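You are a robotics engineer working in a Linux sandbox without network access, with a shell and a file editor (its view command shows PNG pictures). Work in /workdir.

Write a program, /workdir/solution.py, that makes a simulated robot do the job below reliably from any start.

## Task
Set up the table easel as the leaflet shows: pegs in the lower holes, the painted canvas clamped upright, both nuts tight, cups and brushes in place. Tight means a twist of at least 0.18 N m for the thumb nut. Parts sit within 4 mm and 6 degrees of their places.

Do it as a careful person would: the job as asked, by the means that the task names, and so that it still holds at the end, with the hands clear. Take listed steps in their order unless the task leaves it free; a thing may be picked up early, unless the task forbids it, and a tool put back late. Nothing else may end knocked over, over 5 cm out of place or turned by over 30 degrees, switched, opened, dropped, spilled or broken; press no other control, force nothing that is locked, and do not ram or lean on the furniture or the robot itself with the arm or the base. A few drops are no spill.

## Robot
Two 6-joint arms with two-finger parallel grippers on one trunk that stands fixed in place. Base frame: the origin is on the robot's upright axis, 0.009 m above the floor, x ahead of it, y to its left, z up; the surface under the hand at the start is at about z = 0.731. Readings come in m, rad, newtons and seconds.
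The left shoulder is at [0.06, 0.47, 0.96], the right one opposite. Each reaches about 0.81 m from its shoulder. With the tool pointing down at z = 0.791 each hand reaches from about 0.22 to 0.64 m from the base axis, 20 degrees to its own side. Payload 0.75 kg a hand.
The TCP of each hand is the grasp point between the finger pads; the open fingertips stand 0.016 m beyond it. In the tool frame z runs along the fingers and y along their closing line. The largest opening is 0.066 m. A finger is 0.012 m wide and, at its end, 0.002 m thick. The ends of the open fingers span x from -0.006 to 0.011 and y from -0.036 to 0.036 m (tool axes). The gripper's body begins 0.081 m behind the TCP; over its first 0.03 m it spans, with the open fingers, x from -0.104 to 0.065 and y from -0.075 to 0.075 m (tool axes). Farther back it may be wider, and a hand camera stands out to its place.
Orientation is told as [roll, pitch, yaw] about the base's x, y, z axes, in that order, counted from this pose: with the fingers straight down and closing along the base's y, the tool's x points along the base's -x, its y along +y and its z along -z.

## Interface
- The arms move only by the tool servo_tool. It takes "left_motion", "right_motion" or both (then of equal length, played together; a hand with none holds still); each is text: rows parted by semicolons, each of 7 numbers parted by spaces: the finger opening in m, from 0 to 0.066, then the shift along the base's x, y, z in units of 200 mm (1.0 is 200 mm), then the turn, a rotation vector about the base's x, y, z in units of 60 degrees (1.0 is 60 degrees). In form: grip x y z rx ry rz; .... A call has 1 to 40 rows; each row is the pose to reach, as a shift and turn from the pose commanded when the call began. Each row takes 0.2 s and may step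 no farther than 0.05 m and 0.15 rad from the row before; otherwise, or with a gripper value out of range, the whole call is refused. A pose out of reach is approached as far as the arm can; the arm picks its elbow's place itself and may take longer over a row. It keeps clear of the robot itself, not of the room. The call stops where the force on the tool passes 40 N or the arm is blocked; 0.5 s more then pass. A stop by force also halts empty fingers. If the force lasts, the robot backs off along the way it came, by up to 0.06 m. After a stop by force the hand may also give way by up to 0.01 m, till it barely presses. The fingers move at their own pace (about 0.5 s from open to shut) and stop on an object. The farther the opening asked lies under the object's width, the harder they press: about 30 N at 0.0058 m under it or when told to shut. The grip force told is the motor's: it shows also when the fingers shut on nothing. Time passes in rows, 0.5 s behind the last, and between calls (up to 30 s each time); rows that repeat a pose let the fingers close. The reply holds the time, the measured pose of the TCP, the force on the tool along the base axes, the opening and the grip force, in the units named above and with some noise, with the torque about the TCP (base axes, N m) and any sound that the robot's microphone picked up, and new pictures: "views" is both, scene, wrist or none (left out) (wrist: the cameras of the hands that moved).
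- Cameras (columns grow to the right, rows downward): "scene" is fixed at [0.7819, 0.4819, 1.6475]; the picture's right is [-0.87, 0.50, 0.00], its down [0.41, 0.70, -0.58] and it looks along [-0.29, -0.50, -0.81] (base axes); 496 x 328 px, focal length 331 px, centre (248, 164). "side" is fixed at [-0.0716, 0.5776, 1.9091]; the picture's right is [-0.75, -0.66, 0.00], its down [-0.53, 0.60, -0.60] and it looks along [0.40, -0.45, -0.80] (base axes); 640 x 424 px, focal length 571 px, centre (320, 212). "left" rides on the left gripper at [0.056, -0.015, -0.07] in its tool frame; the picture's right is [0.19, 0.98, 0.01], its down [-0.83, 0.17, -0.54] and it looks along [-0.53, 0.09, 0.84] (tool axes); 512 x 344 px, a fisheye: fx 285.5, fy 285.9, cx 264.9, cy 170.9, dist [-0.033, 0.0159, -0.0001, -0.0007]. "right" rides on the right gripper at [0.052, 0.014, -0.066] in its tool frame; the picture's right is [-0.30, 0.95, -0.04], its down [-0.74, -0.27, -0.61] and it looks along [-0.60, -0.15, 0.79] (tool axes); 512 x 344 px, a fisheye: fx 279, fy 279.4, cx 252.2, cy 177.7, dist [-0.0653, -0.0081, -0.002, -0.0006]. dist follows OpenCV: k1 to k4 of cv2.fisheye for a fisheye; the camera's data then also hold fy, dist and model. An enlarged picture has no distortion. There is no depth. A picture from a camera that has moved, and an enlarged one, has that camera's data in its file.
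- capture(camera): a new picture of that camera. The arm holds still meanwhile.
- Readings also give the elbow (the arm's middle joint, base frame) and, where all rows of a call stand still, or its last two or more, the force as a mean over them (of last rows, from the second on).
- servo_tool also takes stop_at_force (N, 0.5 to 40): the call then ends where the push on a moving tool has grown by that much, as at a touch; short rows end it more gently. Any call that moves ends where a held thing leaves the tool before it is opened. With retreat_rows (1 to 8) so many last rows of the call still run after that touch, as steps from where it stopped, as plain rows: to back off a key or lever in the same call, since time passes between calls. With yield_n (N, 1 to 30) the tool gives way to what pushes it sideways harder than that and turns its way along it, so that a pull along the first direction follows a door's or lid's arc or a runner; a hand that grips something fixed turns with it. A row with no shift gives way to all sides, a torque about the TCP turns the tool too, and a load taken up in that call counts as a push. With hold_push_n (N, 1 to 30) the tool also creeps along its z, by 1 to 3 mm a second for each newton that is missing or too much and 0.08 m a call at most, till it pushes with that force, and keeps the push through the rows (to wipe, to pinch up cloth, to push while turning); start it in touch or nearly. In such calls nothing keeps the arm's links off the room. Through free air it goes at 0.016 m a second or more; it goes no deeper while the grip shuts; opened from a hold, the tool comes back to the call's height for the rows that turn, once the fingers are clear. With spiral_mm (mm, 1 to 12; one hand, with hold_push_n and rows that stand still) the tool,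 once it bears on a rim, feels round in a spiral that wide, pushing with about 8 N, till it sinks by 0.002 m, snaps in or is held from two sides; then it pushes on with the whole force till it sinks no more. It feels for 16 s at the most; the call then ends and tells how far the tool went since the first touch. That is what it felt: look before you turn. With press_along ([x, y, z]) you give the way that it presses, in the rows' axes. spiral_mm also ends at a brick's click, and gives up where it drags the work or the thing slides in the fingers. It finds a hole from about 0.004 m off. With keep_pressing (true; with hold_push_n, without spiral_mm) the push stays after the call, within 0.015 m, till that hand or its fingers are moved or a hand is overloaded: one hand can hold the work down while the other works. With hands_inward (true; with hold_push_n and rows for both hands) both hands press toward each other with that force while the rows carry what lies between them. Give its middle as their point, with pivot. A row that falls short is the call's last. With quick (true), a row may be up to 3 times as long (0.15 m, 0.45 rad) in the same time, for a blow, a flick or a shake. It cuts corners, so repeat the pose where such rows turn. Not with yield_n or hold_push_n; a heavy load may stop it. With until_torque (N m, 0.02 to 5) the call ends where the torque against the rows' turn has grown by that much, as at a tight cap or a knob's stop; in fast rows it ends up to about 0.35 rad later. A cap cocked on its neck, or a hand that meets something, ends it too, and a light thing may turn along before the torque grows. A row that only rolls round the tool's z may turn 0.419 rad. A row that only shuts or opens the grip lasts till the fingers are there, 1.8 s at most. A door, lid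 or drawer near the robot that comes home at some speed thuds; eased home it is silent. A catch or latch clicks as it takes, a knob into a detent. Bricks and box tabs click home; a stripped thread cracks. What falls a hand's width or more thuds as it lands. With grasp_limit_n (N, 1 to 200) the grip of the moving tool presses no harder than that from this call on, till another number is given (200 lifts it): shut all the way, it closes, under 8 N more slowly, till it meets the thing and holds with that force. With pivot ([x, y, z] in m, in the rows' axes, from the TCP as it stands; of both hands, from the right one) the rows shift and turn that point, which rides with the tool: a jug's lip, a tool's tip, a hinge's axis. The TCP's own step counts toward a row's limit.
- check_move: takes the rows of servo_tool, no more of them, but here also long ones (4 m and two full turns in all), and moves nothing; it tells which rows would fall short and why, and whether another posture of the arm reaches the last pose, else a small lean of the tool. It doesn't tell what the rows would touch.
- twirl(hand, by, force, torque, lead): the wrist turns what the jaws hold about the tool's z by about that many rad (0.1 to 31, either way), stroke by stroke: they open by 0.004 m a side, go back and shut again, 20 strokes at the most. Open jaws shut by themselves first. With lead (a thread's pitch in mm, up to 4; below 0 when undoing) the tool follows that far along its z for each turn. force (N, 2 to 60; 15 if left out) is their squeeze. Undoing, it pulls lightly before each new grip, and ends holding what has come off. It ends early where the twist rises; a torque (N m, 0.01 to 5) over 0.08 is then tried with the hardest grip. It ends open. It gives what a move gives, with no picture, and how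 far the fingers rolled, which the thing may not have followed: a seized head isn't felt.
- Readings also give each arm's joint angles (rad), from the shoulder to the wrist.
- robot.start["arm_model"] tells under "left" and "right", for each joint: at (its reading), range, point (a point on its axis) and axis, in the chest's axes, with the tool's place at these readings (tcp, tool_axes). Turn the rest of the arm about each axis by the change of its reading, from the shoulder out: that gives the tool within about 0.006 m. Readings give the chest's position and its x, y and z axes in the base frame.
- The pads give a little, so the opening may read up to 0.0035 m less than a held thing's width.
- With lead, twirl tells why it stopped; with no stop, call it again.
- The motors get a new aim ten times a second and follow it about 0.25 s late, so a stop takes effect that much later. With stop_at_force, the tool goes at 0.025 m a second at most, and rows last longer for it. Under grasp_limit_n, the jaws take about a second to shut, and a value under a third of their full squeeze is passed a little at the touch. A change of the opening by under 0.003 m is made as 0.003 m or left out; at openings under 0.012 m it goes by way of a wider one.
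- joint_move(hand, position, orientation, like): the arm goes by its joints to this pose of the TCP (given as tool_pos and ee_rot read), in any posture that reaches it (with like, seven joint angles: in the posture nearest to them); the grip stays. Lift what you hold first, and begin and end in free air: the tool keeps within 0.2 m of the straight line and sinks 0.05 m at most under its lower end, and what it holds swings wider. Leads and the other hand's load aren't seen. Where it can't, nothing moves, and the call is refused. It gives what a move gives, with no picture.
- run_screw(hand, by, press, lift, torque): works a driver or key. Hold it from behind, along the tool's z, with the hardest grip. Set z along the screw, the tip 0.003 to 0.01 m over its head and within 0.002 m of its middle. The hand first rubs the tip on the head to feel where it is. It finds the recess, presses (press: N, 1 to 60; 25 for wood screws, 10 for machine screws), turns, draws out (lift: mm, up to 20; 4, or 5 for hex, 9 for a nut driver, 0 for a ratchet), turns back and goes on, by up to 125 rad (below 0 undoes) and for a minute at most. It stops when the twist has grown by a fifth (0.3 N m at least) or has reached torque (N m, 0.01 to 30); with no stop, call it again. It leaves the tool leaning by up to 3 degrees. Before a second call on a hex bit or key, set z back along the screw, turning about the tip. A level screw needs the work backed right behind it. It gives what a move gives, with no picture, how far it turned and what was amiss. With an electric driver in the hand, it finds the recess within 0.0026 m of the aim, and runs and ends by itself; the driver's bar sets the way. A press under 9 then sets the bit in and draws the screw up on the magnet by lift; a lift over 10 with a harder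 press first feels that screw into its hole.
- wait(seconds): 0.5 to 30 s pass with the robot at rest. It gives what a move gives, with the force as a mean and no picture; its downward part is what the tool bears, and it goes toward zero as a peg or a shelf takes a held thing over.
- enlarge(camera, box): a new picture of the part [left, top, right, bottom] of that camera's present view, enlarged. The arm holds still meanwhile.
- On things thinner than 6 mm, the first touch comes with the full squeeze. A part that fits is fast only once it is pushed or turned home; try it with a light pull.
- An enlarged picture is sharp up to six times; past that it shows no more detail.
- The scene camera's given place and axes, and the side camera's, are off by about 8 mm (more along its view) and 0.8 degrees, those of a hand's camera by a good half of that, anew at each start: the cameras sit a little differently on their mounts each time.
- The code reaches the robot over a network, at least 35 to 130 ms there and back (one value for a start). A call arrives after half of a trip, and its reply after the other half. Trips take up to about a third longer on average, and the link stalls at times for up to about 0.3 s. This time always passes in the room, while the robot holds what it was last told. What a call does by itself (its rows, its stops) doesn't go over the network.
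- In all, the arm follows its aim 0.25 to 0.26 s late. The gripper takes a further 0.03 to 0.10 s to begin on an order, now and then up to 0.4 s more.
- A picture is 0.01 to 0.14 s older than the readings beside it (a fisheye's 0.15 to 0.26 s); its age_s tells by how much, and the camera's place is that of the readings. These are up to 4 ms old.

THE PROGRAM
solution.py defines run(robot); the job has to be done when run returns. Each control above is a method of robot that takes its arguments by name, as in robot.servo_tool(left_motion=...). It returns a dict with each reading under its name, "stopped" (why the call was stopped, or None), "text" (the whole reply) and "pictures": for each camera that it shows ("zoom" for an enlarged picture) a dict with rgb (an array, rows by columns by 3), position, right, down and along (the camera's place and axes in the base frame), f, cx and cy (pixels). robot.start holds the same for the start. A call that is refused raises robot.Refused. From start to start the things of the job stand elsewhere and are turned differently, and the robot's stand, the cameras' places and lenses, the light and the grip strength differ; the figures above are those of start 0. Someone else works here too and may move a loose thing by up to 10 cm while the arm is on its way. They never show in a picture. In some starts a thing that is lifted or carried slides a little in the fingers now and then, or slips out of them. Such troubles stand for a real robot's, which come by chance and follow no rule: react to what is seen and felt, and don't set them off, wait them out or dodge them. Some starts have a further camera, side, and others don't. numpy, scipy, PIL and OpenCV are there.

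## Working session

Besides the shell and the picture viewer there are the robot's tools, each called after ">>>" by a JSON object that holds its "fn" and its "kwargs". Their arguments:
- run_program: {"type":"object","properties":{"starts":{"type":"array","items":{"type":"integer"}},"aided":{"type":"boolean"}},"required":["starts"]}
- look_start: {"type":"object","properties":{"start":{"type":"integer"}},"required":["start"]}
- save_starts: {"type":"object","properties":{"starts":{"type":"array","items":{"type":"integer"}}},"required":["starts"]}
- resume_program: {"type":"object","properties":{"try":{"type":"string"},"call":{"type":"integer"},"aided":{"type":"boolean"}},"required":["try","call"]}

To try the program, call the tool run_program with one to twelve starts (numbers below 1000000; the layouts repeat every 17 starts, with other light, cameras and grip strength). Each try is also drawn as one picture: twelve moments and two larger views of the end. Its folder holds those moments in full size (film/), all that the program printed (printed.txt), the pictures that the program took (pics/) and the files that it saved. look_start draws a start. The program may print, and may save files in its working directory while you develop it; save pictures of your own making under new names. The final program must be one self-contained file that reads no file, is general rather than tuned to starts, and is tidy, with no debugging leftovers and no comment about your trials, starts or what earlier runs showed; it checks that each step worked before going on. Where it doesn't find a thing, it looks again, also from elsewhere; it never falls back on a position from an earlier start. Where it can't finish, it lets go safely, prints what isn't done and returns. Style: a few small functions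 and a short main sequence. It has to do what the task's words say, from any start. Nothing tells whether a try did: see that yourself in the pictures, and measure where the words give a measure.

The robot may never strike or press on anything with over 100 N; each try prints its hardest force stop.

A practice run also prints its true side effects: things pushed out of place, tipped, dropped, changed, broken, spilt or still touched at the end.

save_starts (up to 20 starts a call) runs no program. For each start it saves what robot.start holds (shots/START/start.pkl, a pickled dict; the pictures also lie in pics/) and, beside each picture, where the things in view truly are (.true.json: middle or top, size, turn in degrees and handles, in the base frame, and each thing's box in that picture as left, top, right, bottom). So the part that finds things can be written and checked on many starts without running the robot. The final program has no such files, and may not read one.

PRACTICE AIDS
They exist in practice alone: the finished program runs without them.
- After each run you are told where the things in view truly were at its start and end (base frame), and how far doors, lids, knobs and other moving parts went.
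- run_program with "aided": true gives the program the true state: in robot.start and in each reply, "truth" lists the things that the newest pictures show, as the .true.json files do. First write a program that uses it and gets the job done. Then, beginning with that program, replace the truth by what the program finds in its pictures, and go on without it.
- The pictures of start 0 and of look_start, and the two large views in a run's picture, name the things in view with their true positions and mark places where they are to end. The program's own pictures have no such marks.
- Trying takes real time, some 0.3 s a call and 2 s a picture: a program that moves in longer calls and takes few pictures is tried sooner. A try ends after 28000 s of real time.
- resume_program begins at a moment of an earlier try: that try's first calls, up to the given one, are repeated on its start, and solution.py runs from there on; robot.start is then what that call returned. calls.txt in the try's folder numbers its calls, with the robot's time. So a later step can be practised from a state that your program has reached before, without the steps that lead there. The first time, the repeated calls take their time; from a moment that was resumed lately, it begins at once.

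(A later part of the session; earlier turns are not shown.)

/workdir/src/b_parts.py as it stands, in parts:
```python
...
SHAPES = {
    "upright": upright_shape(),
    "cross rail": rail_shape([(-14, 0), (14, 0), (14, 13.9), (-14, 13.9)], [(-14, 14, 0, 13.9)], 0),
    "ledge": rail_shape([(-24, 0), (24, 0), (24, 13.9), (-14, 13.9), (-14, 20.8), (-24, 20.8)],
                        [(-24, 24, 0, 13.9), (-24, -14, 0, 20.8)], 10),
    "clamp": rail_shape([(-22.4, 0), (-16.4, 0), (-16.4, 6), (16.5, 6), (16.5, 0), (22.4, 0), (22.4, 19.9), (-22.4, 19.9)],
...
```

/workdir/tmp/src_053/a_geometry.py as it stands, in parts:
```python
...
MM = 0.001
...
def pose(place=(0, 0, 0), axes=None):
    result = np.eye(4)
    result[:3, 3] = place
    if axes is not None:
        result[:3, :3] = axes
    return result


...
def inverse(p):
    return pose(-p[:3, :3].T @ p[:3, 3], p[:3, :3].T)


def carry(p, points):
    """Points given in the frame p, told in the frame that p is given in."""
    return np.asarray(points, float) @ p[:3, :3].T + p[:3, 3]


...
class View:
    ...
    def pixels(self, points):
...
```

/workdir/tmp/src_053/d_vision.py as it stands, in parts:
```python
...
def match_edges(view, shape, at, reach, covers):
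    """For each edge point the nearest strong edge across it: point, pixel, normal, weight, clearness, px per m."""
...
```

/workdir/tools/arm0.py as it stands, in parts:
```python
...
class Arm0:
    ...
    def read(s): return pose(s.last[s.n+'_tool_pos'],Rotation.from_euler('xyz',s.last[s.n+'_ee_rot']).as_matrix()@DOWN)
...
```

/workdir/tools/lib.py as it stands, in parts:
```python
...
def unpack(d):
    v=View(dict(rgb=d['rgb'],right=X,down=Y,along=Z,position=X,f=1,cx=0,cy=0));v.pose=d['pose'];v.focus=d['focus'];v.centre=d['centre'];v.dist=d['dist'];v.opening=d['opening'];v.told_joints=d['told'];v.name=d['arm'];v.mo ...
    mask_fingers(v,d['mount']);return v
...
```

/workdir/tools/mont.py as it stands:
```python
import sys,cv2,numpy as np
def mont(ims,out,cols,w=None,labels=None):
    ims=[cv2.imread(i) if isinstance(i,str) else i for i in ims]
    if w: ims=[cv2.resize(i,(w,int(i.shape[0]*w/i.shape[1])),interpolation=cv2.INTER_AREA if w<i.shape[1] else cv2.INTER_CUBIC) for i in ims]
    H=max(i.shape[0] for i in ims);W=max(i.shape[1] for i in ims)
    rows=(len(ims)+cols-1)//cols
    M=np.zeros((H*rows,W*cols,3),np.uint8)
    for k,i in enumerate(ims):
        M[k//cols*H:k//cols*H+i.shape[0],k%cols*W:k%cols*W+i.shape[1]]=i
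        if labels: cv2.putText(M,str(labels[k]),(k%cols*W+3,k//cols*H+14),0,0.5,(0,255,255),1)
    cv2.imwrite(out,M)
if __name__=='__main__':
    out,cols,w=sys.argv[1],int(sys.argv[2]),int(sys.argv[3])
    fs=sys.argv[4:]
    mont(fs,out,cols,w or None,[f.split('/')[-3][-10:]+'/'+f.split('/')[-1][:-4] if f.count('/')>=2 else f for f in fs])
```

View /workdir/tmp/m.png

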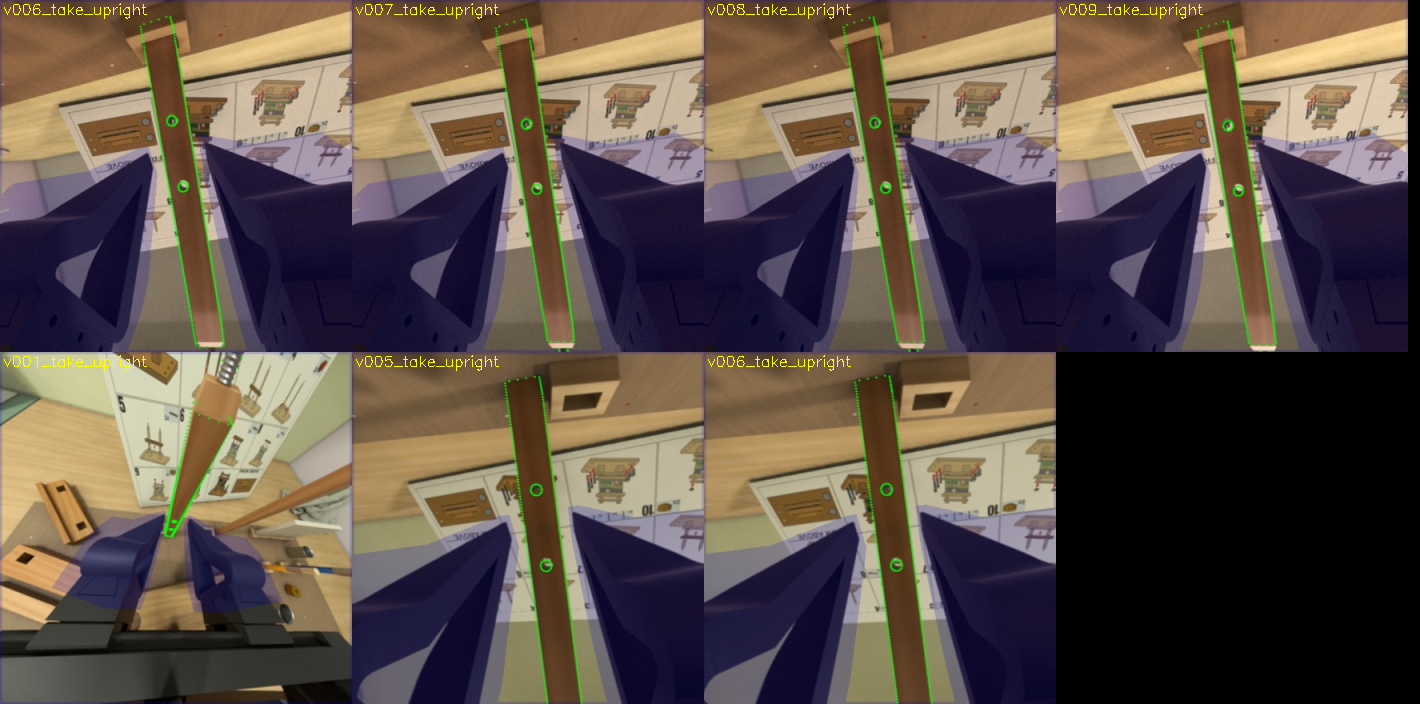

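```bash
cd /workdir; cat src/d_vision.py | sed -n 1,175p; cat tools/sim.py | head -60
```

```text
# ---------------------------------------------------------------- seeing

ON_TABLE = [0.005, 0.005, 1e-5, 1e-5, 1e-5, 0.03]
FINGER_SECTIONS = [(16, -6.5, 9.5, 0, 1.5), (-26, -22, 21, 2.5, 20), (-36, -27, 30, 3.5, 24), (-48, -28, 29, 4.5, 26),
                   (-66, -22, 22, 6, 27)]       # z, least and greatest x, least and greatest y from the pad


def mask_fingers(view, mount):
    """Mark the hand's own fingers and the picture's dark rim as showing nothing."""
    tool = view.pose @ inverse(mount)
    for side in (1, -1):
        rings = [np.array([(x, side * (y + view.opening / 2 / MM), z + 1.5) for x in (x0 - 1.5, x1 + 1.5) for y in (y0 - 1.5, y1 + 1.5)])
                 for z, x0, x1, y0, y1 in FINGER_SECTIONS]
        for near, far in zip(rings, rings[1:]):
            pixels = view.pixels(carry(tool, np.linspace(near, far, 6).reshape(-1, 3) * MM))
            cv2.fillConvexPoly(view.free, cv2.convexHull(np.clip(pixels, -3e4, 3e4).astype(np.int32)), 0)
    view.free[:3] = view.free[-3:] = view.free[:, :3] = view.free[:, -3:] = 0
    if view.dist is not None:
        off = norm(np.dstack(np.meshgrid(*map(np.arange, view.size))) - view.centre)
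        view.free[off > 0.88 * view.focus[0]] = 0


def seen_edges(view, shape, at, covers=()):
    """The shape's edge points that a view shows, in the shape's frame: point, tangent, dark side, weight."""
    eye = view.pose[:3, 3]
    edges = shape.outline(carry(inverse(at), eye))
    world = carry(at, edges[0])
    keep = view.shows(view.pixels(world))
    for cover, where, grow in [(shape, at, -0.3 * MM), *((s, p, 1.5 * MM) for s, p in covers)]:
        keep[keep] = ~cover.hides(carry(inverse(where), eye), carry(inverse(where), world[keep]), grow)
    return [column[keep] for column in edges]


def match_edges(view, shape, at, reach, covers):
    """For each edge point the nearest strong edge across it: point, pixel, normal, weight, clearness, px per m."""
    point, tangent, dark, weight = seen_edges(view, shape, at, covers)
    pixel = view.pixels(carry(at, point))
    along = unit(view.pixels(carry(at, point + tangent * 1e-4)) - pixel)
    normal = along[:, ::-1] * (-1, 1)
    darker = np.sign(((view.pixels(carry(at, point + dark * 1e-4)) - pixel) * normal).sum(1))
    scale = view.focus[0] / np.median(norm(carry(at, point) - view.pose[:3, 3])) if len(point) else 1.0
    span = max(reach * scale, 3.0)
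    step = span / 10
    across = np.arange(-11, 12) * step
    line = pixel[:, None] + across[:, None] * normal[:, None]
    image = view.blurred(0.7 * step)
    tones = sum(sample(image, line + k * max(1.5, step) * along[:, None]) for k in (-1, 0, 1)) / 3
    slope = (tones[:, 2:] - tones[:, :-2]) / (2 * min(step, 1)) / (tones.mean((1, 2), keepdims=True) + 12)
    strength = norm(slope) * np.where(darker[:, None] * slope.sum(2) > 0, 0.1, 1)
    peak = np.zeros(strength.shape, bool)
    peak[:, 1:-1] = (strength[:, 1:-1] >= strength[:, :-2]) & (strength[:, 1:-1] >= strength[:, 2:])
    best = np.clip((np.sqrt(strength) * peak * np.exp(-(across[1:-1] / span) ** 2)).argmax(1), 1, 19)
    each = np.arange(len(best))
    before, top, after = strength[each, best - 1], strength[each, best], strength[each, best + 1]
    offset = across[best + 1] + step * np.clip((before - after) / (2 * (before - 2 * top + after) - 1e-9), -1, 1)
    clear = np.minimum(top / 0.05, 1) ** 2 * peak[each, best]
    return point, pixel + offset[:, None] * normal, normal, weight, clear, scale


class Fit:
    """A shape's pose fitted to the edges in some views, and how well they bear it out.

    spread gives how far it may lie from the guess (3 shifts, 3 turns) in the axes of frame.
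    With a slack of 1 each camera may shift as far as its place is in doubt."""

    def __init__(self, views, shape, guess, spread, frame=None, covers=(), reach=8 * MM, slack=1e-6):
        self.frame, self.blunt = squared(guess if frame is None else frame), shape.blunt
        in_frame = squared(inverse(self.frame) @ guess)
        prior = np.linalg.inv(block_diag(np.diag(spread) ** 2, *(slack * view.doubt for view in views)))
        self.values, self.pose = np.zeros(len(prior)), guess
        for span in reach * np.array([1, 1, 0.7, 0.5, 0.35, 0.25, 0.15]):
            matches = [match_edges(view, shape, self.seen_by(view, k), span, covers) for k, view in enumerate(views)]
            for _ in range(3):
                parts = [self.errors(view, k, matches[k], span) for k, view in enumerate(views)]
                miss, slope, weight, close = map(np.concatenate, zip(*parts))
                knowledge = slope.T @ (slope * weight[:, None])
                self.values -= np.linalg.solve(knowledge + prior, slope.T @ (weight * miss) + prior @ self.values)
                self.pose = self.frame @ nudged(np.eye(4), self.values[:6]) @ in_frame
        self.knowledge, self.count = knowledge[:6, :6], len(close)
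        self.support = close.sum() / (self.count + 8)
        shares = np.concatenate([match[3] for match in matches])
        self.merit = close @ shares / (shares.sum() + 2)        # like support, but short edges count as much as long ones

    def seen_by(self, view, index):
        return shifted(self.pose, view.pose[:3, :3] @ self.values[6 + 3 * index:9 + 3 * index])

    def errors(self, view, index, match, span):
        point, pixel, normal, weight, clear, scale = match
        world = carry(self.seen_by(view, index), point)
        here = view.pixels(world + np.vstack([np.zeros(3), np.eye(3) * 1e-5])[:, None])
        miss = ((here[0] - pixel) * normal).sum(1)
        by_shift = ((here[1:] - here[0]) * normal).sum(2).T / 1e-5
        slope = np.zeros((len(point), len(self.values)))
        slope[:, :3] = by_shift @ self.frame[:3, :3]
        slope[:, 3:6] = np.cross(carry(inverse(self.frame), world), slope[:, :3])
        slope[:, 6 + 3 * index:9 + 3 * index] = by_shift @ view.pose[:3, :3]
        noise = max(0.3 * span * scale, 0.5)
        close = (abs(miss) < max(0.8, self.blunt * scale)) * np.minimum(3 * clear, 1)
        return miss, slope, weight * clear / (1 + (miss / noise) ** 2) ** 2 / (2 * noise) ** 2, close


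def chroma(tones):
    """Colours apart from their brightness: how much redder than green, and how much greener than blue."""
    return -np.diff(np.log(tones + 12))


def likeness(colour, tint):
    """From 0 to 1: how far colours depart from the mat's in the way that the tint does."""
    along, across = colour @ tint, colour @ (tint[1], -tint[0])
    return np.clip((along - 0.6 * abs(across)) / np.dot(tint, tint), 0, 1)


def storey(points):
    return np.round(points[:, 2] / 0.007) * 0.007


class Grid:
    """A level raster over the table on which the evidence of several views is gathered."""

    def __init__(self, views, low, high, step):
        self.views, self.step, self.levels = views, step, {}
        self.places = np.stack(np.meshgrid(*(np.arange(a, b, step) for a, b in zip(low, high)), indexing="ij"), -1)

    def evidence(self, height):
        """At a height: level edges (cosine and sine of twice their normal's angle), plumb edges and colour."""
        if height not in self.levels:
            points = np.insert(self.places, 2, height, 2)
            total = np.zeros(points.shape[:2] + (6,), np.float32)
            for view in self.views:
                cells = 8 * np.argwhere(view.shows(view.pixels(points[::8, ::8])))
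                if len(cells):
                    area = tuple(slice(max(a - 8, 0), b + 8) for a, b in zip(cells.min(0), cells.max(0)))
                    total[area] += self.from_above(view, points[area])
            self.levels[height] = total[..., :5] / (total[..., 5:] + 0.3)
        return self.levels[height]

    def from_above(self, view, points):
        pixels, sight = view.pixels(points), points - view.pose[:3, 3]
        shown = cv2.erode(view.shows(pixels).astype(np.uint8), np.ones((3, 3)))
        scale = view.focus[0] / np.median(norm(sight))
        flat = cv2.GaussianBlur(sample(view.blurred(0.5 * self.step * scale), pixels), (0, 0), 0.7)
        slope = (cv2.Sobel(flat, -1, 0, 1) + 1j * cv2.Sobel(flat, -1, 1, 0)) / (8 * flat.mean(2, keepdims=True) + 100)
        square = (slope ** 2).sum(2)
        edge = square / (abs(square) + 0.05 ** 2)
        plumb = -(edge * np.exp(-2j * np.arctan2(sight[..., 1], sight[..., 0]))).real
        return np.dstack([edge.real, edge.imag, plumb, chroma(flat) - view.cast, shown]) * shown[..., None]

    def mean_round(self, terms, yaw):
        """For each place the mean of some fields over spots round it. A term is (field, spots, weights)."""
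        total = 0
        for field, spots, weights in terms:
            cells = np.round(spots[:, :2] @ turn(-Z * yaw)[:2, :2] / self.step).astype(int)
            kernel = np.zeros(2 * abs(cells).max(0) + 1, np.float32)
            np.add.at(kernel, tuple((cells + abs(cells).max(0)).T), weights(yaw))
            total = total + cv2.filter2D(np.float32(field), -1, kernel, borderType=cv2.BORDER_CONSTANT)
        return total / sum(len(spots) for _, spots, _ in terms)

    def edge_terms(self, shape, floor):
        point, tangent = shape.outline(Z * 9)[:2]
        level = (abs(tangent[:, 2]) < 0.3) & ~shape.hides(Z * 9, point)
        plumb = shape.rows[abs(shape.rows[:, 5]) > 0.99, :3]
        if len(plumb) > 4 * level.sum():
            field = np.mean([self.evidence(floor + height)[..., 2] for height in np.unique(storey(plumb))[3::4]], 0)
            return [(field, plumb, lambda yaw: 1)]
        terms = []
        for height in np.unique(storey(point[level])):
            here = level & (storey(point) == height)
            angle = np.arctan2(tangent[here, 1], tangent[here, 0])
            if here.sum() > 0.15 * level.sum():
                terms += [(self.evidence(floor + height)[..., k], point[here], lambda yaw, a=angle, f=wave: -2 * f(2 * (a + yaw)))
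                          for k, wave in enumerate((np.cos, np.sin))]
        return terms

# kinematics-only stand-in for the robot
exec(open('/workdir/tools/lib.py').read())
import truths
def log(*a): print(*a, flush=True)
exec(open('/workdir/tools/dev_setup.py').read())
class Sim:
    Refused = RuntimeError
    def __init__(s, n):
        s.start = fake(n).start; s.n = 0; s.t = 0; s.width = {}
        s.T = {h: pose(s.start[h + '_tool_pos'], Rotation.from_euler('xyz', s.start[h + '_ee_rot']).as_matrix() @ TOOL_DOWN) for h in ('left', 'right')}; s.w = dict(left=.066, right=.066)
    def reply(s):
        s.n += 1; r = dict(stopped=None, time_s=s.t)
        for h, T in s.T.items(): r.update({h + '_tool_pos': T[:3, 3], h + '_ee_rot': Rotation.from_matrix(T[:3, :3] @ TOOL_DOWN).as_euler('xyz'), h + '_width': s.w[h]})
        return r
    def servo_tool(s, **k):
        for h in s.T:
            if h + '_motion' in k:
                rows = np.array([r.split() for r in k[h + '_motion'].split(';')], float); d = rows[:, 1:] * np.repeat([.2, np.pi / 3], 3)
                Ts = [s.T[h]] + [nudged(s.T[h], x) for x in d]; st = np.array([twist_to(a, b) for a, b in zip(Ts, Ts[1:])])
                assert len(rows) <= 40 and norm(st[:, :3]).max() < .05 and norm(st[:, 3:]).max() < .15, st
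                s.T[h] = Ts[-1]; s.w[h] = rows[-1, 0] or s.width.get(h, 0); s.t += .5 + .2 * len(rows)
        return s.reply()
    def joint_move(s, hand, position, orientation, like=None):
        s.T[hand] = pose(position, Rotation.from_euler('xyz', orientation).as_matrix() @ TOOL_DOWN); s.t += .8; return s.reply()
    def wait(s, seconds): return s.reply()
Lag.__call__ = lambda s, j, w: np.zeros(6)
Lag.learn = lambda *a: None
class Blank:
    def __init__(s, a): s.pose = a.pose @ a.mount; s.arm = a
Arm.picture = lambda a, box=None: Blank(a)
Bench.zoom = lambda b, a, p: Blank(a)
class Good:
    def __init__(s, t): s.pose, s.support = t.pose, 1
Bench.refit = lambda b, t, *a, **k: Good(t)
Bench.register = lambda *a: None
_take = take
def take(bench, arm, part, grip, at): arm.robot.width[arm.name] = grip.width; return _take(bench, arm, part, grip, at)
_plan = Plan.__init__
def plan_init(p, b, part, seat):
    t = time.time(); _plan(p, b, part, seat); a, g = p.holds[p.first]; m = p.moves.get(p.first, [None])[0]
    if VERBOSE: log('  plan', part.name, round(p.cost, 2), a.name, 'pad', carry(g.tool, PAD) / MM, 'z', g.tool[:3, 2], 'y', g.tool[:3, 1], 'seat' if m is seat else 'stand' if isinstance(m, Seat) else m, round(time.time() - t, 1), 's')
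Plan.__init__ = plan_init
VERBOSE = True
def from_state(path):
    S = pickle.load(open(path, 'rb')); R = Sim(int(path.split('start')[1].split('/')[0]) % 17); b = Bench(R)
    for a, s in zip(b.arms, S['arms']): a.__dict__.update(s); R.T[a.name] = links(a.aim, a.told_shoulder)[-1]
    b.arms[0].reply.update(R.reply()); load_state(b, S); return b
def locate(b, part): b.look_twice(b.arm_for(part), part.corners(0.012), [part])
def from_truth(n):
    R = Sim(n); b = Bench(R); tr = truths.things(n)
    base = next(t for t in tr if t['name'] == 'easel base'); b.floor = base['foot_top_z'][0]; b.base.pose = shifted(true_pose(base), Z * FEET * MM)
    mat = pickle.load(open('/workdir/tmp/mats.pkl', 'rb'))[n] if n != 13 else flat_pose(.46, .05, b.floor, 0)
    b.mat = Thing('mat', MAT, mat); b.furniture = [b.mat] + b.furniture + surroundings(mat); b.unexplored = []
    b.things = [b.base] + [Thing(kind_of(t['name']), SHAPES[kind_of(t['name'])], true_pose(t)) for t in tr if kind_of(t['name']) in SHAPES]
    return b
_lower = Descent.run
def lower(d): _lower(d); d.arm.slide(d.at @ inverse(d.part.local))
Descent.run = lower
def upto(n, k):
    b = from_truth(n); S = leaflet_steps(b.base)
```

```bash
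cd /workdir; for f in runs/05[2-9]_*/log.txt; do grep -B1 -A1 "not where it should be" $f | grep -v "^--" | sed "s/'run', 'install', 'put_in', //" | cut -c1-125 | awk -v f=$(basename $(dirname $f)) '{print f, $0}' ; done | grep -v TROUBLE | head -70
```

```text
052_start13     1 take upright moved [ 0.1  0.1 -1.   0.   0.  -0. ] sup 0.45 298 0.5
052_start13     1 locate upright moved [ 0.2  0.4 -0.5  0.  -0.1  0.5] sup 0.82 646 0.74
052_start13     11 update_hold upright moved [-8.2 -1.7  3.6  0.5  3.   0.2] sup 0.36 283 0.54
052_start13   plan [322 t653 cpu217] upright 0.28 right pad [ 0.  8. 68.] z [ 0.    0.95 -0.31] y [1. 0. 0.] seat
052_start13     12 update_hold upright moved [-4.7 -2.6  2.5  0.1  1.4  0.2] sup 0.35 261 0.56
052_start13   plan [337 t684 cpu224] upright 0.26 right pad [ 0.  8. 68.] z [ 0.    0.95 -0.31] y [1. 0. 0.] seat
052_start13     13 update_hold upright moved [ 3.  -2.4  1.4  0.  -2.1 -0.4] sup 0.43 286 0.52
052_start13   plan [351 t712 cpu230] upright 0.26 right pad [ 0.  8. 68.] z [ 0.    0.95 -0.31] y [1. 0. 0.] seat
052_start13     14 update_hold upright moved [ 3.8 -2.1  0.4  0.3 -2.6 -0.3] sup 0.42 293 0.49
052_start13 Traceback (most recent call last):
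052_start13   File "solution.py", line 1727, in update
052_start13     raise Trouble(f"the {part.name} is not where it should be")
052_start13 <run_path>.Trouble: the upright is not where it should be
052_start13 
052_start15     3 update_hold upright moved [ 0.3  0.1 -1.2 -0.2  1.6 -0.4] sup 0.41 274 0.71
052_start15   plan [209 t416 cpu99] upright 0.24 left pad [-1. -5. 67.] z [-0.   -0.75 -0.66] y [-1.  0.  0.] seat
052_start15     11 take upright moved [-0.5 -0.6  0.   0.  -0.   0. ] sup 0.44 35 0.54
052_start15   plan [337 t681 cpu208] upright 7.02 right pad [ 1. -6. 74.] z [-0.   -0.87  0.5 ] y [-1.  0.  0.] 216
052_start15     12 update_hold upright moved [ -3.1  -9.2  18.9 -13.1  -3.5  -3.1] sup 0.47 638 0.67
052_start15   plan [348 t704 cpu218] upright 6.99 right pad [ 1. -6. 74.] z [-0.   -0.87  0.5 ] y [-1.  0.  0.] 173
052_start15     37 take clamp moved [-0.4  0.4 -0.   0.   0.   0. ] sup 0.41 97 0.61
052_start15   plan [905 t1683 cpu434] clamp 3.45 left pad [-0.  0.  8.] z [ 0.  0. -1.] y [ 0. -1. -0.] 623
052_start15     65 update_hold cup moved [-0.1 -0.5 -5.4 -1.5  0.2  0. ] sup 0.47 139 0.56
052_start15 Traceback (most recent call last):
052_start15   File "solution.py", line 1727, in update
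052_start15     raise Trouble(f"the {part.name} is not where it should be")
052_start15 <run_path>.Trouble: the cup is not where it should be
052_start15 
052_start2     28 take peg moved [ 0.6  0.3  0.3 -0.   0.  -0. ] sup 0.44 20 0.56
052_start2     28 locate peg moved [-0.1 -0.4  0.1  0.  -0.1  0.1] sup 0.93 112 0.97
052_start2     32 update_hold ledge moved [-0.1  1.1 -1.  -0.5 -0.   0.1] sup 0.45 406 0.44
052_start2   plan [877 t1705 cpu631] ledge 3.38 left pad [-30.   0.  12.] z [0. 0. 1.] y [0. 1. 0.] 573
052_start2     33 update_hold ledge moved [-0.9  6.1  0.7 -2.8 -0.5  0.7] sup 0.35 450 0.38
052_start2   plan [888 t1731 cpu639] ledge 3.45 left pad [-30.   0.  12.] z [0. 0. 1.] y [0. 1. 0.] 570
052_start2     34 update_hold ledge moved [-0.4  0.   0.8 -0.3 -0.2  0.3] sup 0.43 573 0.42
052_start2   plan [898 t1757 cpu648] ledge 3.43 left pad [-30.   0.  12.] z [0. 0. 1.] y [0. 1. 0.] 617
052_start2     35 update_hold ledge moved [-0.4  0.4  0.1  0.  -0.2 -0.2] sup 0.49 637 0.5
052_start2 Traceback (most recent call last):
052_start2   File "solution.py", line 1727, in update
052_start2     raise Trouble(f"the {part.name} is not where it should be")
052_start2 <run_path>.Trouble: the ledge is not where it should be
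052_start2 
052_start3     1 update_hold upright moved [ 15.7   1.3  -1.2  -0.4 -18.8  -0. ] sup 0.41 49 0.58
052_start3   plan [164 t339 cpu85] upright 0.21 left pad [ 0. -6. 65.] z [ 0.   -0.74 -0.67] y [-1. -0. -0.] seat
052_start3     3 update_hold upright moved [ 32.6   2.7  -3.3   2.8 -29.8  -0.4] sup 0.26 68 0.44
052_start3   plan [177 t365 cpu90] upright 0.21 left pad [ 0. -6. 65.] z [ 0.   -0.74 -0.67] y [-1. -0. -0.] seat
052_start3     5 update_hold upright moved [ 12.7   4.3  -0.1   2.3 -10.9  -0.2] sup 0.34 71 0.47
052_start3   plan [192 t393 cpu96] upright 0.22 left pad [ 0. -6. 65.] z [ 0.   -0.74 -0.67] y [-1. -0. -0.] seat
052_start3     7 update_hold upright moved [-6.3  0.9  7.9 -1.2  4.3 -0.3] sup 0.3 139 0.43
052_start3 Traceback (most recent call last):
052_start3   File "solution.py", line 1727, in update
052_start3     raise Trouble(f"the {part.name} is not where it should be")
052_start3 <run_path>.Trouble: the upright is not where it should be
052_start3 
052_start8     1 update_hold upright moved [-1.5  2.8  4.7  1.6  0.2 -0.2] sup 0.34 230 0.42
052_start8   plan [168 t343 cpu89] upright 0.23 right pad [ 7.  0. 66.] z [ 0.87  0.   -0.5 ] y [0. 1. 0.] seat
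052_start8     3 update_hold upright moved [-2.5  9.8 -5.4  9.2  3.7 -1.1] sup 0.38 221 0.49
052_start8   plan [182 t369 cpu95] upright 0.22 right pad [ 7.  0. 66.] z [ 0.87  0.   -0.5 ] y [0. 1. 0.] seat
052_start8     5 update_hold upright moved [-1.6  2.7  5.8  2.4  1.4 -0.2] sup 0.37 181 0.52
052_start8   plan [196 t396 cpu99] upright 0.21 right pad [ 7.  0. 66.] z [ 0.87  0.   -0.5 ] y [0. 1. 0.] seat
052_start8     7 update_hold upright moved [ 0.6  0.3 13.2 -0.1 -0.1  0.2] sup 0.33 219 0.35
052_start8 Traceback (most recent call last):
052_start8   File "solution.py", line 1727, in update
052_start8     raise Trouble(f"the {part.name} is not where it should be")
052_start8 <run_path>.Trouble: the upright is not where it should be
052_start8 
053_start51     22 take canvas moved [ 0.7  0.6  0.1  0.  -0.   0. ] sup 0.47 169 0.5
053_start51   plan [540 t948 cpu133] canvas 3.97 right pad [ 1. -1. 83.] z [ 0.16  0.   -0.99] y [0. 1. 0.] 14
053_start54     6 take upright moved [-0.8  0.6  0.4 -0.  -0.   0. ] sup 0.46 290 0.51
053_start54     6 examine upright moved [ 0.2 -0.1 -0.4 -0.  -0.   0.5] sup 0.81 603 0.78
```

```bash
cd /workdir; for f in runs/05[2-9]_*/log.txt; do grep -A2 " take .* sup 0\.[0-4]" $f | grep -v "^--\|TROUBLE.*where" | cut -c1-100 | awk -v f=$(basename $(dirname $f)) '{print f, $0}' ; done | sed 's/moved \[.*\] sup/sup/' | paste - - | cut -c1-150; grep -n "blunt" src/*.py | head; sed -n '/^def examine/,$p' src/g_search.py
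```

```text
052_start13     1 take upright sup 0.45 298 0.5	052_start13     1 locate upright sup 0.82 646 0.74
052_start15     11 take upright sup 0.44 35 0.54	052_start15   plan [337 t681 cpu208] upright 7.02 right pad [ 1. -6. 74.] z [-0.   -0.87  0.5 ] y [-1
052_start15     37 take clamp sup 0.41 97 0.61	052_start15   plan [905 t1683 cpu434] clamp 3.45 left pad [-0.  0.  8.] z [ 0.  0. -1.] y [ 0. -1. -0.]
052_start2     28 take peg sup 0.44 20 0.56	052_start2     28 locate peg sup 0.93 112 0.97
053_start51     13 take peg sup 0.43 16 0.58	053_start51   plan [388 t675 cpu97] peg 0.49 right pad [ 1.  0. 25.] z [ 0.41  0.   -0.91] y [-0. -1. -0.
053_start51     13 find_base base sup 0.91 502 0.95	053_start51     22 take canvas sup 0.47 169 0.5
053_start51   plan [540 t948 cpu133] canvas 3.97 right pad [ 1. -1. 83.] z [ 0.16  0.   -0.99] y [0. 1. 0.] 14	053_start54     6 take upright sup 0.46
053_start54     6 examine upright sup 0.81 603 0.78	053_start55     1 take upright sup 0.23 284 0.45
053_start55     1 examine upright sup 0.83 817 0.81	053_start55     24 take canvas sup 0.4 127 0.47
053_start55   plan [661 t1136 cpu214] canvas 4.07 right pad [-55.   0.  88.] z [ 0.77  0.   -0.63] y [-0.  1.  0	053_start59     1 take upright sup 0.
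053_start59     1 examine upright sup 0.87 501 0.8	053_start61     14 take peg sup 0.49 17 0.64
053_start61   plan [419 t720 cpu101] peg 0.39 right pad [ 1.  0. 25.] z [ 0.5   0.   -0.87] y [-0. -1. -0.] seat	053_start61     14 find_base base sup
053_start61     43 take cup sup 0.39 62 0.42	053_start61     44 examine cup sup 0.53 141 0.58
053_start64     16 take peg sup 0.44 19 0.57	053_start64   plan [413 t690 cpu105] peg 0.42 right pad [ 1.  0. 25.] z [ 0.5   0.   -0.87] y [-0. -1. -0
053_start64     16 find_base base sup 0.84 431 0.91	059_start69     6 take upright sup 0.29 308 0.57
059_start69     6 examine upright sup 0.82 579 0.74	059_start69     7 take upright sup 0.46 310 0.63
059_start69     7 examine upright sup 0.79 593 0.73	059_start69     8 take upright sup 0.44 310 0.53
059_start69     8 examine upright sup 0.84 607 0.75	059_start69     22 take ledge sup 0.34 222 0.36
059_start69     23 examine ledge sup 0.25 611 0.26	059_start73     25 take ledge sup 0.19 259 0.2
059_start73     26 examine ledge sup 0.09 563 0.09	059_start73     70 take blue brush sup 0.45 33 0.62
059_start73     70 examine blue brush sup 0.92 250 0.89	059_start79     5 take upright sup 0.38 288 0.63
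059_start79     5 examine upright sup 0.85 784 0.72	
src/a_geometry.py:101:        self.blunt = 0.4 * MM           # how far its edges may seem to lie from these
src/b_parts.py:69:    shape.ring((0, 0, 1.3), 15.7, count=40).blunt = 0.8 * MM
src/d_vision.py:69:        self.frame, self.blunt = squared(guess if frame is None else frame), shape.blunt
src/d_vision.py:100:        close = (abs(miss) < max(0.8, self.blunt * scale)) * np.minimum(3 * clear, 1)
def examine(bench, thing):
    """Judge a thing from near by. One that has tumbled may lie the other way round than it seemed to."""
    views = bench.look_twice(bench.arm_for(thing), thing.corners(0.012), [thing])
    if not thing.tumbled:
        return judge(bench, thing, views, 16)
    found = [(judge(bench, thing, mask_known(bench, views, thing), 16), thing.pose)]
    for axis in np.eye(3) * (thing.name != "canvas"):
        thing.pose = found[0][1] @ nudged(np.eye(4), np.r_[0, 0, 0, np.pi * axis], thing.shape.middle)
        found.append((judge(bench, thing, views, 3) - 0.02, thing.pose))
    score, thing.pose = max(found, key=lambda entry: entry[0])
    return score


def likeliest(bench, grid, name, any_way=False):
    """The best match for a part among the free places of a grid: its score and the part."""
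    found, overhang = [], np.ptp(SHAPES[name].rows[:, :3], axis=0).max() / 2
    for rise, slack in [(0, 2 * MM), (0.011, overhang), (0.021, 0.01)][:None if any_way else 1]:
        places = np.insert(grid.places, [2, 2], [bench.floor + rise + 0.011, 0], 2)[..., None, :]
        free = Obstacles(bench.things + bench.furniture[1:]).gap(places) > 4 * MM
        free &= Obstacles(bench.things + bench.furniture).gap(places - (0, 0, 0.02, 0)) < 2 * MM + slack
        if rise:
            free &= Obstacles(bench.things).gap(places) < 0.011 + slack
        for lie in lies(name)[:None if any_way else 1] * int(free.any()):
            lying = Shape().join(SHAPES[name], lie)
            period = 360 / len(spins(name)) if abs(lie[2, 2]) > 0.9 else 360
            scores, yaws = grid.match(lying, bench.floor + rise, np.arange(0, period, min(15, 0.3 / norm(lying.rows[:, :2]).max())) * DEG)
            for cell in grid.peaks(scores * free, 3 - any_way, 0.02):
                for spin in {"ledge": (0, 180), "clamp": (0, 180), "upright": (0, 45, 90, 135)}.get(name, (0,)):
                    thing = Thing(name, SHAPES[name], flat_pose(*grid.places[cell], bench.floor + rise, yaws[cell] + spin * DEG) @ lie)
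                    thing.tumbled = any_way
                    found.append((judge(bench, thing, best_views(grid.views, thing), 1) + 0.3 * scores[cell], thing))
    things = [thing for _, thing in sorted(found, key=lambda entry: -entry[0])[:4 if any_way else 1]]
    return max(((judge(bench, thing, best_views(grid.views, thing), 16), thing) for thing in things), key=lambda entry: entry[0])


def turn_face_forward(canvas, views):
    """The painted face is the one that is not plain."""
    vote = 0
    for view in views:
        facing_side = unit(carry(inverse(canvas.pose), view.pose[:3, 3]))[1]
        face = np.mgrid[-66:67:4, 6:7, 20:93:4].reshape(3, -1).T * (1, np.sign(facing_side), 1) * MM
        pixels = view.pixels(carry(canvas.pose, face))
        colours = chroma(sample(view.blurred(1), pixels[view.shows(pixels)]))
        if len(colours) and abs(facing_side) > 0.2:
            vote += facing_side * len(colours) * np.sign(np.median(norm(colours - np.median(colours, 0))) - 0.07)
    if vote > 0:
        canvas.pose = canvas.pose @ hinge(2, np.pi)


def search(bench, names, views, middle, span, any_way=False):
    """Add the named parts to the bench where the views show them; look closer where in doubt. Tells the rest."""
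    grid, missing = Grid(views, middle[:2] - span, middle[:2] + span, 2 * MM), []
    for name in names:
        score, thing = likeliest(bench, grid, name, any_way)
        bench.things.append(thing)
        if 0.25 < score < SURE + any_way:
            score = examine(bench, thing)
        if score < LIKELY:
            missing.append(bench.things.pop().name)
        elif name == "canvas":
            turn_face_forward(thing, views)
    return missing


def scan_table(bench):
    places = [carry(bench.mat.pose, (x, y, 0))[:2] for y in np.linspace(-0.42, 0.36, 6) for x in (-0.14, 0, 0.14)]
    return bench.scan(places)


def peer_behind(bench):
    """Pictures of the table behind the canvas, which hides it from the front."""
    views = []
    for canvas in [thing for thing in bench.things if thing.name == "canvas" and not thing.holder]:
        for x in (-0.05, 0.05):
            patch = slab((-0.04, -0.04, 0), (0.04, 0.04, 0.02), shifted(canvas.pose @ pose(X * x), X * 0.05))
            views += bench.look_twice(bench.arm_for(patch), patch.corners(0), [])
    return views


def take_stock(bench, names):
    """Find the loose parts, the large ones first. Those that stay hidden are looked for again when they are needed."""
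    names = sorted(names, key=lambda name: -sum(half.prod() for _, half in SHAPES[name].boxes))
    views = [view for view, _, _ in bench.sightings]
    for more_views in (scan_table, peer_behind, scan_table):
        if names:
            views += more_views(bench)
            names = search(bench, names, views, bench.mat.pose[:3, 3], TABLE_SPAN)
    bench.unexplored = []


def found_at_seat(bench, seat):
    """A part that has slipped from the fingers over its seat may have fallen in, or stuck on the way."""
    part = Thing(seat.name, seat.shape, seat.pose)
    points = np.vstack([part.corners(0.012), part.corners(0.012) + seat.pose[:3, 2] * seat.depth])
    slides = [pose(Z * height) for height in np.arange(0.006, seat.depth + 0.01, 0.006)]
    fit = bench.refit(part, bench.look_twice(bench.arm_for(part), points, []), LOOSE, tries=16, slides=slides)
    if fit.support > LIKELY:
        part.holder, part.seat, part.pose = bench.base, seat, fit.pose
        bench.things.append(part)
    return fit.support > LIKELY


def found_in(bench, name, views, middle, span):
    return not search(bench, [name], mask_known(bench, views), middle, span, any_way=True)


def look_for(bench, seat):
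    """Search for a seat's part round the place where it was seen last, then all over the table."""
    middle = bench.last_seen.get(seat.name)
    if middle is None or not (norm(middle[:2] - seat.pose[:2, 3]) < 0.08 and found_at_seat(bench, seat) or
                              found_in(bench, seat.name, bench.scan(middle[:2] + search_pattern(0.08, 7)), middle, 0.24)):
        if not found_in(bench, seat.name, scan_table(bench) + peer_behind(bench), bench.mat.pose[:3, 3], TABLE_SPAN):
            raise Trouble(f"the {seat.name} is not to be found")
    bench.last_seen.pop(seat.name, None)


def locate(bench, part):
    """Make sure where a loose part lies."""
    for _ in range(2):
        known = part.pose
        if examine(bench, part) > LIKELY:
            return
        part.pose = known
    bench.lose(part)
    raise Trouble(f"the {part.name} has gone")
```

```bash
cd /workdir; cat src/b_parts.py | sed -n 1,108p; cat tools/lib.py; grep -n "def pack\|def unpack" -A6 tools/*.py | head -40; ls tmp/*.py | tail -30
```

```text
# ---------------------------------------------------------------- the kit (mm)
# A part's frame: x along the easel toward its brush end, y toward its back, z up from the part's foot.

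FEET, PLATE, SOCKET_FLOOR, SOCKET_HEIGHT = 1.3, 20.2, 2.6, 38
SOCKETS = [pose(np.array([x, -5.6, PLATE]) * MM, turn(-X * 10 * DEG)) for x in (-60, 60)]
CUP_PLACES = [(-122, -35), (-122, 35)]
BRUSH_PLACES = {"yellow brush": (126, -46), "green brush": (126, 0), "blue brush": (126, 46)}
CUP_DEPTH, BRUSH_DEPTH = 13, 14
PEG_HOLES, SHOULDER, STUD_TIP, CANVAS_EDGE = (59, 99), 212.2, 235, 74.8
LIP_ENDS = np.array([(-81, -19.5, 20.8), (81, -19.5, 20.8)]) * MM
THREAD = 5.5 * MM               # a nut's way from where it is set on to the head rail


def base_shape():
    shape = Shape().block((-148, -75, 0), (148, 75, PLATE), gap=5)
    socket = Shape().prism([(-16.8, -3), (16.8, 3), (16.8, SOCKET_HEIGHT), (-16.8, SOCKET_HEIGHT)], -18.85, 18.85, 3)
    socket.solid((-18.85, -16.8, 0), (18.85, 16.8, SOCKET_HEIGHT)).slot(0, 0, SOCKET_HEIGHT, 18.2, 14.1)
    for place in SOCKETS:
        shape.join(socket, place)
    for place in CUP_PLACES:
        shape.ring((*place, PLATE), 17.0, dark=True, count=40)
    for place in BRUSH_PLACES.values():
        shape.ring((*place, PLATE), 5.9, dark=True)
    return shape


def upright_shape():
    shape = Shape().block((-8.9, -6.9, 2), (8.9, 6.9, 204.5), 3).rod(SHOULDER, STUD_TIP, 3, gap=1.5)
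    shape.solid((-6.6, -4.5, 204.5), (6.6, 4.5, SHOULDER))
    shape.slot(0, 0, SHOULDER, 13.2, 9, dark=False).ring((0, 0, STUD_TIP), 2, wall=True, count=10)
    for height in PEG_HOLES:
        for side in (1, -1):
            shape.ring((0, 6.9 * side, height), 2.9, Y * side, dark=True)
    return shape


def rail_shape(section, solids, holes_at):
    shape = Shape().prism(section, -87.8, 87.8, 3)
    for y0, y1, z0, z1 in solids:
        shape.solid((-87.8, y0, z0), (87.8, y1, z1))
    for x in (-60, 60):
        shape.slot(x, holes_at, solids[0][2], 19.6, 15.6, -Z).slot(x, holes_at, solids[0][3], 19.6, 15.6)
    return shape


def head_rail_shape():
    shape = Shape().block((-77.9, -10.9, 0), (77.9, 10.9, 11.9), 3)
    for x in (-60, 60):
        shape.ring((x, 0, 0), 4.45, -Z, dark=True).ring((x, 0, 11.9), 4.45, dark=True)
    return shape


def peg_shape():
    shape = Shape().rod(0, 16, 3, gap=1).rod(16, 34, 7, gap=1).coloured((0.55, 0.02), 3, 21, 28)
    return shape.ring((0, 0, 0), 2.5, -Z, True, count=10).ring((0, 0, 16), 7, -Z, True).ring((0, 0, 34), 5.5, Z, True)


def nut_shape():
    corners = [(13.5 * np.cos(angle), 13.5 * np.sin(angle)) for angle in np.arange(12) * 30 * DEG]
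    shape = Shape().join(Shape().prism(corners, 4, 15, 4), pose(axes=turn(-Y * 90 * DEG)))
    shape.coloured((0.08, 0.45), 8, 14).ring((0, 0, 0), 3.3, -Z, dark=True)
    return shape.ring((0, 0, 15), 3.3, dark=True).solid((-13.3, -13.3, 0), (13.3, 13.3, 15), (0.7, 0.7, 1))


def cup_shape():
    shape = Shape().rod(0, 38, 16.8).ring((0, 0, 0.7), 16.3, -Z, True, count=40)
    shape.ring((0, 0, 1.3), 15.7, count=40).blunt = 0.8 * MM
    shape.cores = [(flat_pose(0, 0, 19 * MM, angle) @ pose(X * 15.9 * MM), np.array([0.5, 4.5, 19]) * MM)
                   for angle in np.arange(12) * 30 * DEG]
    return shape.ring((0, 0, 38), 17.4, Z, True, count=40).coloured((-0.15, -0.23), 9, 35)


def brush_shape(height, radius, tint):
    shape = Shape().rod(0, height - 36, 6).rod(height - 29, height - 13, radius).ring((0, 0, 0.5), 5.5, -Z, True)
    shape.ring((0, 0, height - 36), 6, -Z, True).ring((0, 0, height), radius + 0.6, Z, True)
    shape.coloured(tint, 1, *range(21, height - 36, 14))
    return shape.solid((-radius, -radius, height - 36), (radius, radius, height), (0.7, 0.7, 1))


def holders_shape():
    """The square holders that are fixed on the project mat: x away from the robot, z up from its face."""
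    shape = Shape()
    for x, ys, half in ((125, (100, -40), (15, 17)), (35, (-210, -275, -340), (14, 14)), (-135, (-200, -255), (11, 11))):
        for y in ys:
            shape.block((*np.subtract((x, y), half), 0), (*np.add((x, y), half), 12), 6)
    return shape


BASE, HOLDERS = base_shape(), holders_shape()
MAT = holders_shape().block((-170, -400, -6), (170, 400, 0), 8).block((121, -358, 0), (149, -192, 12), 10)
SHAPES = {
    "upright": upright_shape(),
    "cross rail": rail_shape([(-14, 0), (14, 0), (14, 13.9), (-14, 13.9)], [(-14, 14, 0, 13.9)], 0),
    "ledge": rail_shape([(-24, 0), (24, 0), (24, 13.9), (-14, 13.9), (-14, 20.8), (-24, 20.8)],
                        [(-24, 24, 0, 13.9), (-24, -14, 0, 20.8)], 10),
    "clamp": rail_shape([(-22.4, 0), (-16.4, 0), (-16.4, 6), (16.5, 6), (16.5, 0), (22.4, 0), (22.4, 19.9), (-22.4, 19.9)],
                        [(-22.4, 22.4, 6, 19.9), (-22.4, -16.4, 0, 8), (16.5, 22.4, 0, 8)], 6.5),
    "head rail": head_rail_shape(),
    "peg": peg_shape(),
    "canvas": Shape().block((-CANVAS_EDGE, -6, 0), (CANVAS_EDGE, 6, 100), 3).coloured((-0.12, -0.17), (60, 0), 98),
    "nut": nut_shape(),
    "cup": cup_shape(),
    "yellow brush": brush_shape(101, 5, (0.14, 0.55)),
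    "green brush": brush_shape(111, 6.5, (-0.5, 0.25)),
    "blue brush": brush_shape(121, 8, (-0.36, -0.52)),
}
import sys,glob,pickle,os,time
sys.path[:0]=['/workdir/tools']
for _f in sorted(glob.glob('/workdir/src/*.py')): exec(compile(open(_f).read(),_f,'exec'))
from mont import mont
np.set_printoptions(precision=2,suppress=True,linewidth=190)
U6=np.repeat([MM,DEG],3)
class FakeRobot:
    def __init__(s,start): s.start=start
def fake(n=0): return FakeRobot(pickle.load(open(f'/workdir/shots/{n}/start.pkl','rb')))
def draw(v,items,scale=1,mask=True):
    im=v.rgb[...,::-1].copy()
    if mask: im[v.free==0]=im[v.free==0]*.7+(60,0,0)
    im=cv2.resize(im,None,fx=scale,fy=scale,interpolation=cv2.INTER_CUBIC)
    for sh,T in items:
        eye=carry(inverse(T),v.pose[:3,3]);p=sh.outline(eye)[0];p=p[~sh.hides(eye,p)]
        for u in v.pixels(carry(T,p)):
            if abs(u).max()<3000: cv2.circle(im,tuple(((u+.5)*scale*4-2).round().astype(int).tolist()),3,(0,255,0),-1,cv2.LINE_AA,2)
    return im
def true_pose(t): return flat_pose(*t['centre'][:2],t['foot_top_z'][0],t['yaw']*DEG)
def unpack(d):
    v=View(dict(rgb=d['rgb'],right=X,down=Y,along=Z,position=X,f=1,cx=0,cy=0));v.pose=d['pose'];v.focus=d['focus'];v.centre=d['centre'];v.dist=d['dist'];v.opening=d['opening'];v.told_joints=d['told'];v.name=d['arm'];v.mount=d['mount'];v.told_mount=d['told_mount']
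    mask_fingers(v,d['mount']);return v
def kind_of(n): return {'easel upright':'upright','rest peg':'peg','picture ledge':'ledge','top clamp':'clamp','painted canvas':'canvas','dipper cup':'cup','thumb nut':'nut','easel base':'base'}.get(n,n.replace('stencil ',''))

def run_views(d,first=0,count=16,state='end'):
    import json
    S=pickle.load(open(f'{d}/state_{state}.pkl','rb')); n=int(d.split('start')[-1]); b=Bench(fake(n)); V=[]
    for a,s in zip(b.arms,S['arms']): a.__dict__.update(s)
    b.floor=S['floor']; cams=['left']*3+['right']*8+['left']*5
    for f,c in list(zip([f for f in sorted(glob.glob(d+'/pics/*.png'),key=lambda f:int(os.path.basename(f).split('_')[0])) if '/000_' not in f],cams))[first:first+count]:
        v=View(dict(json.load(open(f[:-3]+'json')),rgb=cv2.imread(f)[...,::-1])); a=b.arms['right' in c[:12]]
        v.arm,v.opening=a,.066; v.told_joints=joints_for(v.pose@inverse(a.told_mount),a.told_shoulder); v.pose=a.camera_for(v.told_joints); mask_fingers(v,a.mount); V.append(v)
    return b,V

def redo_survey(d):
    import json
    b=Bench(fake(int(d.split('start')[-1]))); V=[]; cams=['left']*3+['right']*8+['left']*5
    for f,c in zip([f for f in sorted(glob.glob(d+'/pics/*.png'),key=lambda f:int(os.path.basename(f).split('_')[0])) if '/000_' not in f],cams):
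        v=View(dict(json.load(open(f[:-3]+'json')),rgb=cv2.imread(f)[...,::-1])); a=b.arms['right' in c[:12]]
        v.arm,v.opening=a,.066; v.told_joints=joints_for(v.pose@inverse(a.told_mount),a.told_shoulder); v.pose=a.camera_for(v.told_joints); mask_fingers(v,a.mount); V.append(v)
    fit = max((search_base(view, np.array([0.45, 0, b.floor]), 0.25, np.arange(0, 360, 3) * DEG) for view in V[:6:2]), key=lambda fit: fit.support ** 2 * min(fit.count, 600))
    b.base.pose=fit.pose
    for v in V[:6]: b.sight_base(v,.06)
    b.calibrate()
    for v in V[6:]:
        v.pose=v.arm.camera_for(v.told_joints); b.sight_base(v,.03); b.calibrate()
    return b,V
tools/dev_common.py:6:def pack(v):
tools/dev_common.py-7-    return dict(rgb=v.rgb, pose=v.pose, focus=v.focus, centre=v.centre, dist=v.dist, arm=v.arm.name, opening=v.opening, told=v.told_joints, mount=v.arm.mount, told_mount=v.arm.told_mount)
tools/dev_common.py-8-def arm_state(a): return dict(offsets=a.offsets, shoulder=a.shoulder, mount=a.mount, aim=a.aim, way=a.way, opening=a.opening, lagv=(a.lag.values, a.lag.doubt), sure=a.sure, casts=a.casts)
--
tools/lib.py:20:def unpack(d):
tools/lib.py-21-    v=View(dict(rgb=d['rgb'],right=X,down=Y,along=Z,position=X,f=1,cx=0,cy=0));v.pose=d['pose'];v.focus=d['focus'];v.centre=d['centre'];v.dist=d['dist'];v.opening=d['opening'];v.told_joints=d['told'];v.name=d['arm'];v.mount=d['mount'];v.told_mount=d['told_mount']
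tools/lib.py-22-    mask_fingers(v,d['mount']);return v
tools/lib.py-23-def kind_of(n): return {'easel upright':'upright','rest peg':'peg','picture ledge':'ledge','top clamp':'clamp','painted canvas':'canvas','dipper cup':'cup','thumb nut':'nut','easel base':'base'}.get(n,n.replace('stencil ',''))
tools/lib.py-24-
tools/lib.py-25-def run_views(d,first=0,count=16,state='end'):
tools/lib.py-26-    import json
tmp/mats.py
tmp/p1.py
tmp/p2.py
tmp/p3.py
tmp/p4.py
tmp/p5.py
tmp/q.py
tmp/s1.py
tmp/s2.py
tmp/s3.py
tmp/s4.py
tmp/s5.py
tmp/s6.py
tmp/s7.py
tmp/s8.py
tmp/solution_045.py
tmp/state.py
tmp/t1.py
tmp/t2.py
tmp/t3.py
tmp/t4.py
tmp/t5.py
tmp/t6.py
tmp/v1.py
tmp/v2.py
tmp/v3.py
tmp/v4.py
tmp/v5.py
tmp/v6.py
tmp/v7.py
```

```bash
cd /workdir; cat > tmp/u1.py <<'E'
exec(open('/workdir/tools/lib.py').read())
for f in sorted(glob.glob('runs/05[39]_*/fit*.pkl')):
    D=pickle.load(open(f,'rb'))
    if D['tag']!='take' or D['name']!='upright': continue
    d=D['views'][0]; v=unpack(d); v.free=d['free']; T=D['result']
    point,pixel,normal,w,clear,scale=match_edges(v,SHAPES['upright'],T,1.5*MM,())
    here=v.pixels(carry(T,point)); mid=v.pixels(carry(T,point*(0,0,1)))
    out=((pixel-here)*normal).sum(1)*np.sign(((here-mid)*normal).sum(1))/scale/MM
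    s=''
    for key in np.unique((point[:,:2]/MM).round(1),axis=0):
        m=(abs(point[:,:2]/MM-key)<.06).all(1)
        if m.sum()>25: s+=f' {key} {np.median(out[m]):.2f} c{clear[m].mean():.1f}'
    print(f[5:],(carry(inverse(T),v.pose[:3,3])/MM).round(),s)
E
python tmp/u1.py
```

```text
053_start54/fit001.pkl [ 11.  33. 174.]  [-8.9  6.9] 0.07 c1.0 [ 8.9 -6.9] -1.08 c1.0
053_start54/fit006.pkl [ 15. 110.  80.]  [-8.9  6.9] -0.35 c1.0 [ 8.9 -6.9] 0.28 c1.0
053_start54/fit007.pkl [ 11. 109.  78.]  [-8.9  6.9] -0.42 c1.0 [ 8.9 -6.9] 0.04 c1.0
053_start55/fit001.pkl [  16. -102.   77.]  [-8.9 -6.9] -0.56 c1.0 [8.9 6.9] 0.51 c1.0
053_start59/fit001.pkl [ 11. 107.  61.]  [-8.9  6.9] -0.68 c1.0 [ 8.9 -6.9] 0.29 c1.0
053_start59/fit002.pkl [ 11. 104.  85.]  [-8.9  6.9] -0.59 c1.0 [ 8.9 -6.9] 0.05 c1.0
053_start64/fit001.pkl [-13. 118.  81.]  [-8.9 -6.9] -0.09 c1.0 [8.9 6.9] -0.46 c1.0
059_start69/fit006.pkl [ 15. 120.  84.]  [-8.9  6.9] -0.58 c1.0 [ 8.9 -6.9] -0.52 c1.0
059_start69/fit007.pkl [ 15. 122.  80.]  [-8.9  6.9] -0.39 c1.0 [ 8.9 -6.9] -0.41 c1.0
059_start69/fit008.pkl [ 14. 121.  80.]  [-8.9  6.9] -0.36 c1.0 [ 8.9 -6.9] -0.39 c1.0
059_start69/fit009.pkl [ 14. 121.  79.]  [-8.9  6.9] -0.27 c1.0 [ 8.9 -6.9] -0.39 c1.0
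059_start73/fit001.pkl [-19. 119.  77.]  [-8.9 -6.9] -0.20 c1.0 [8.9 6.9] -0.64 c1.0
059_start74/fit001.pkl [ 19.  97. 121.]  [-8.9  6.9] -0.86 c1.0 [ 8.9 -6.9] -0.23 c1.0
059_start77/fit004.pkl [ 13. 106. 151.]  [-8.9  6.9] -0.31 c1.0 [ 8.9 -6.9] -0.06 c1.0
059_start79/fit001.pkl [ 15.  63. 218.]  [-8.9  6.9] 0.31 c1.0 [ 8.9 -6.9] -2.07 c1.0
059_start79/fit005.pkl [ 13. 115.  79.]  [-8.9  6.9] -0.56 c1.0 [ 8.9 -6.9] -0.36 c1.0
059_start79/fit006.pkl [ 12. 115.  79.]  [-8.9  6.9] -0.36 c1.0 [ 8.9 -6.9] -0.29 c1.0
```

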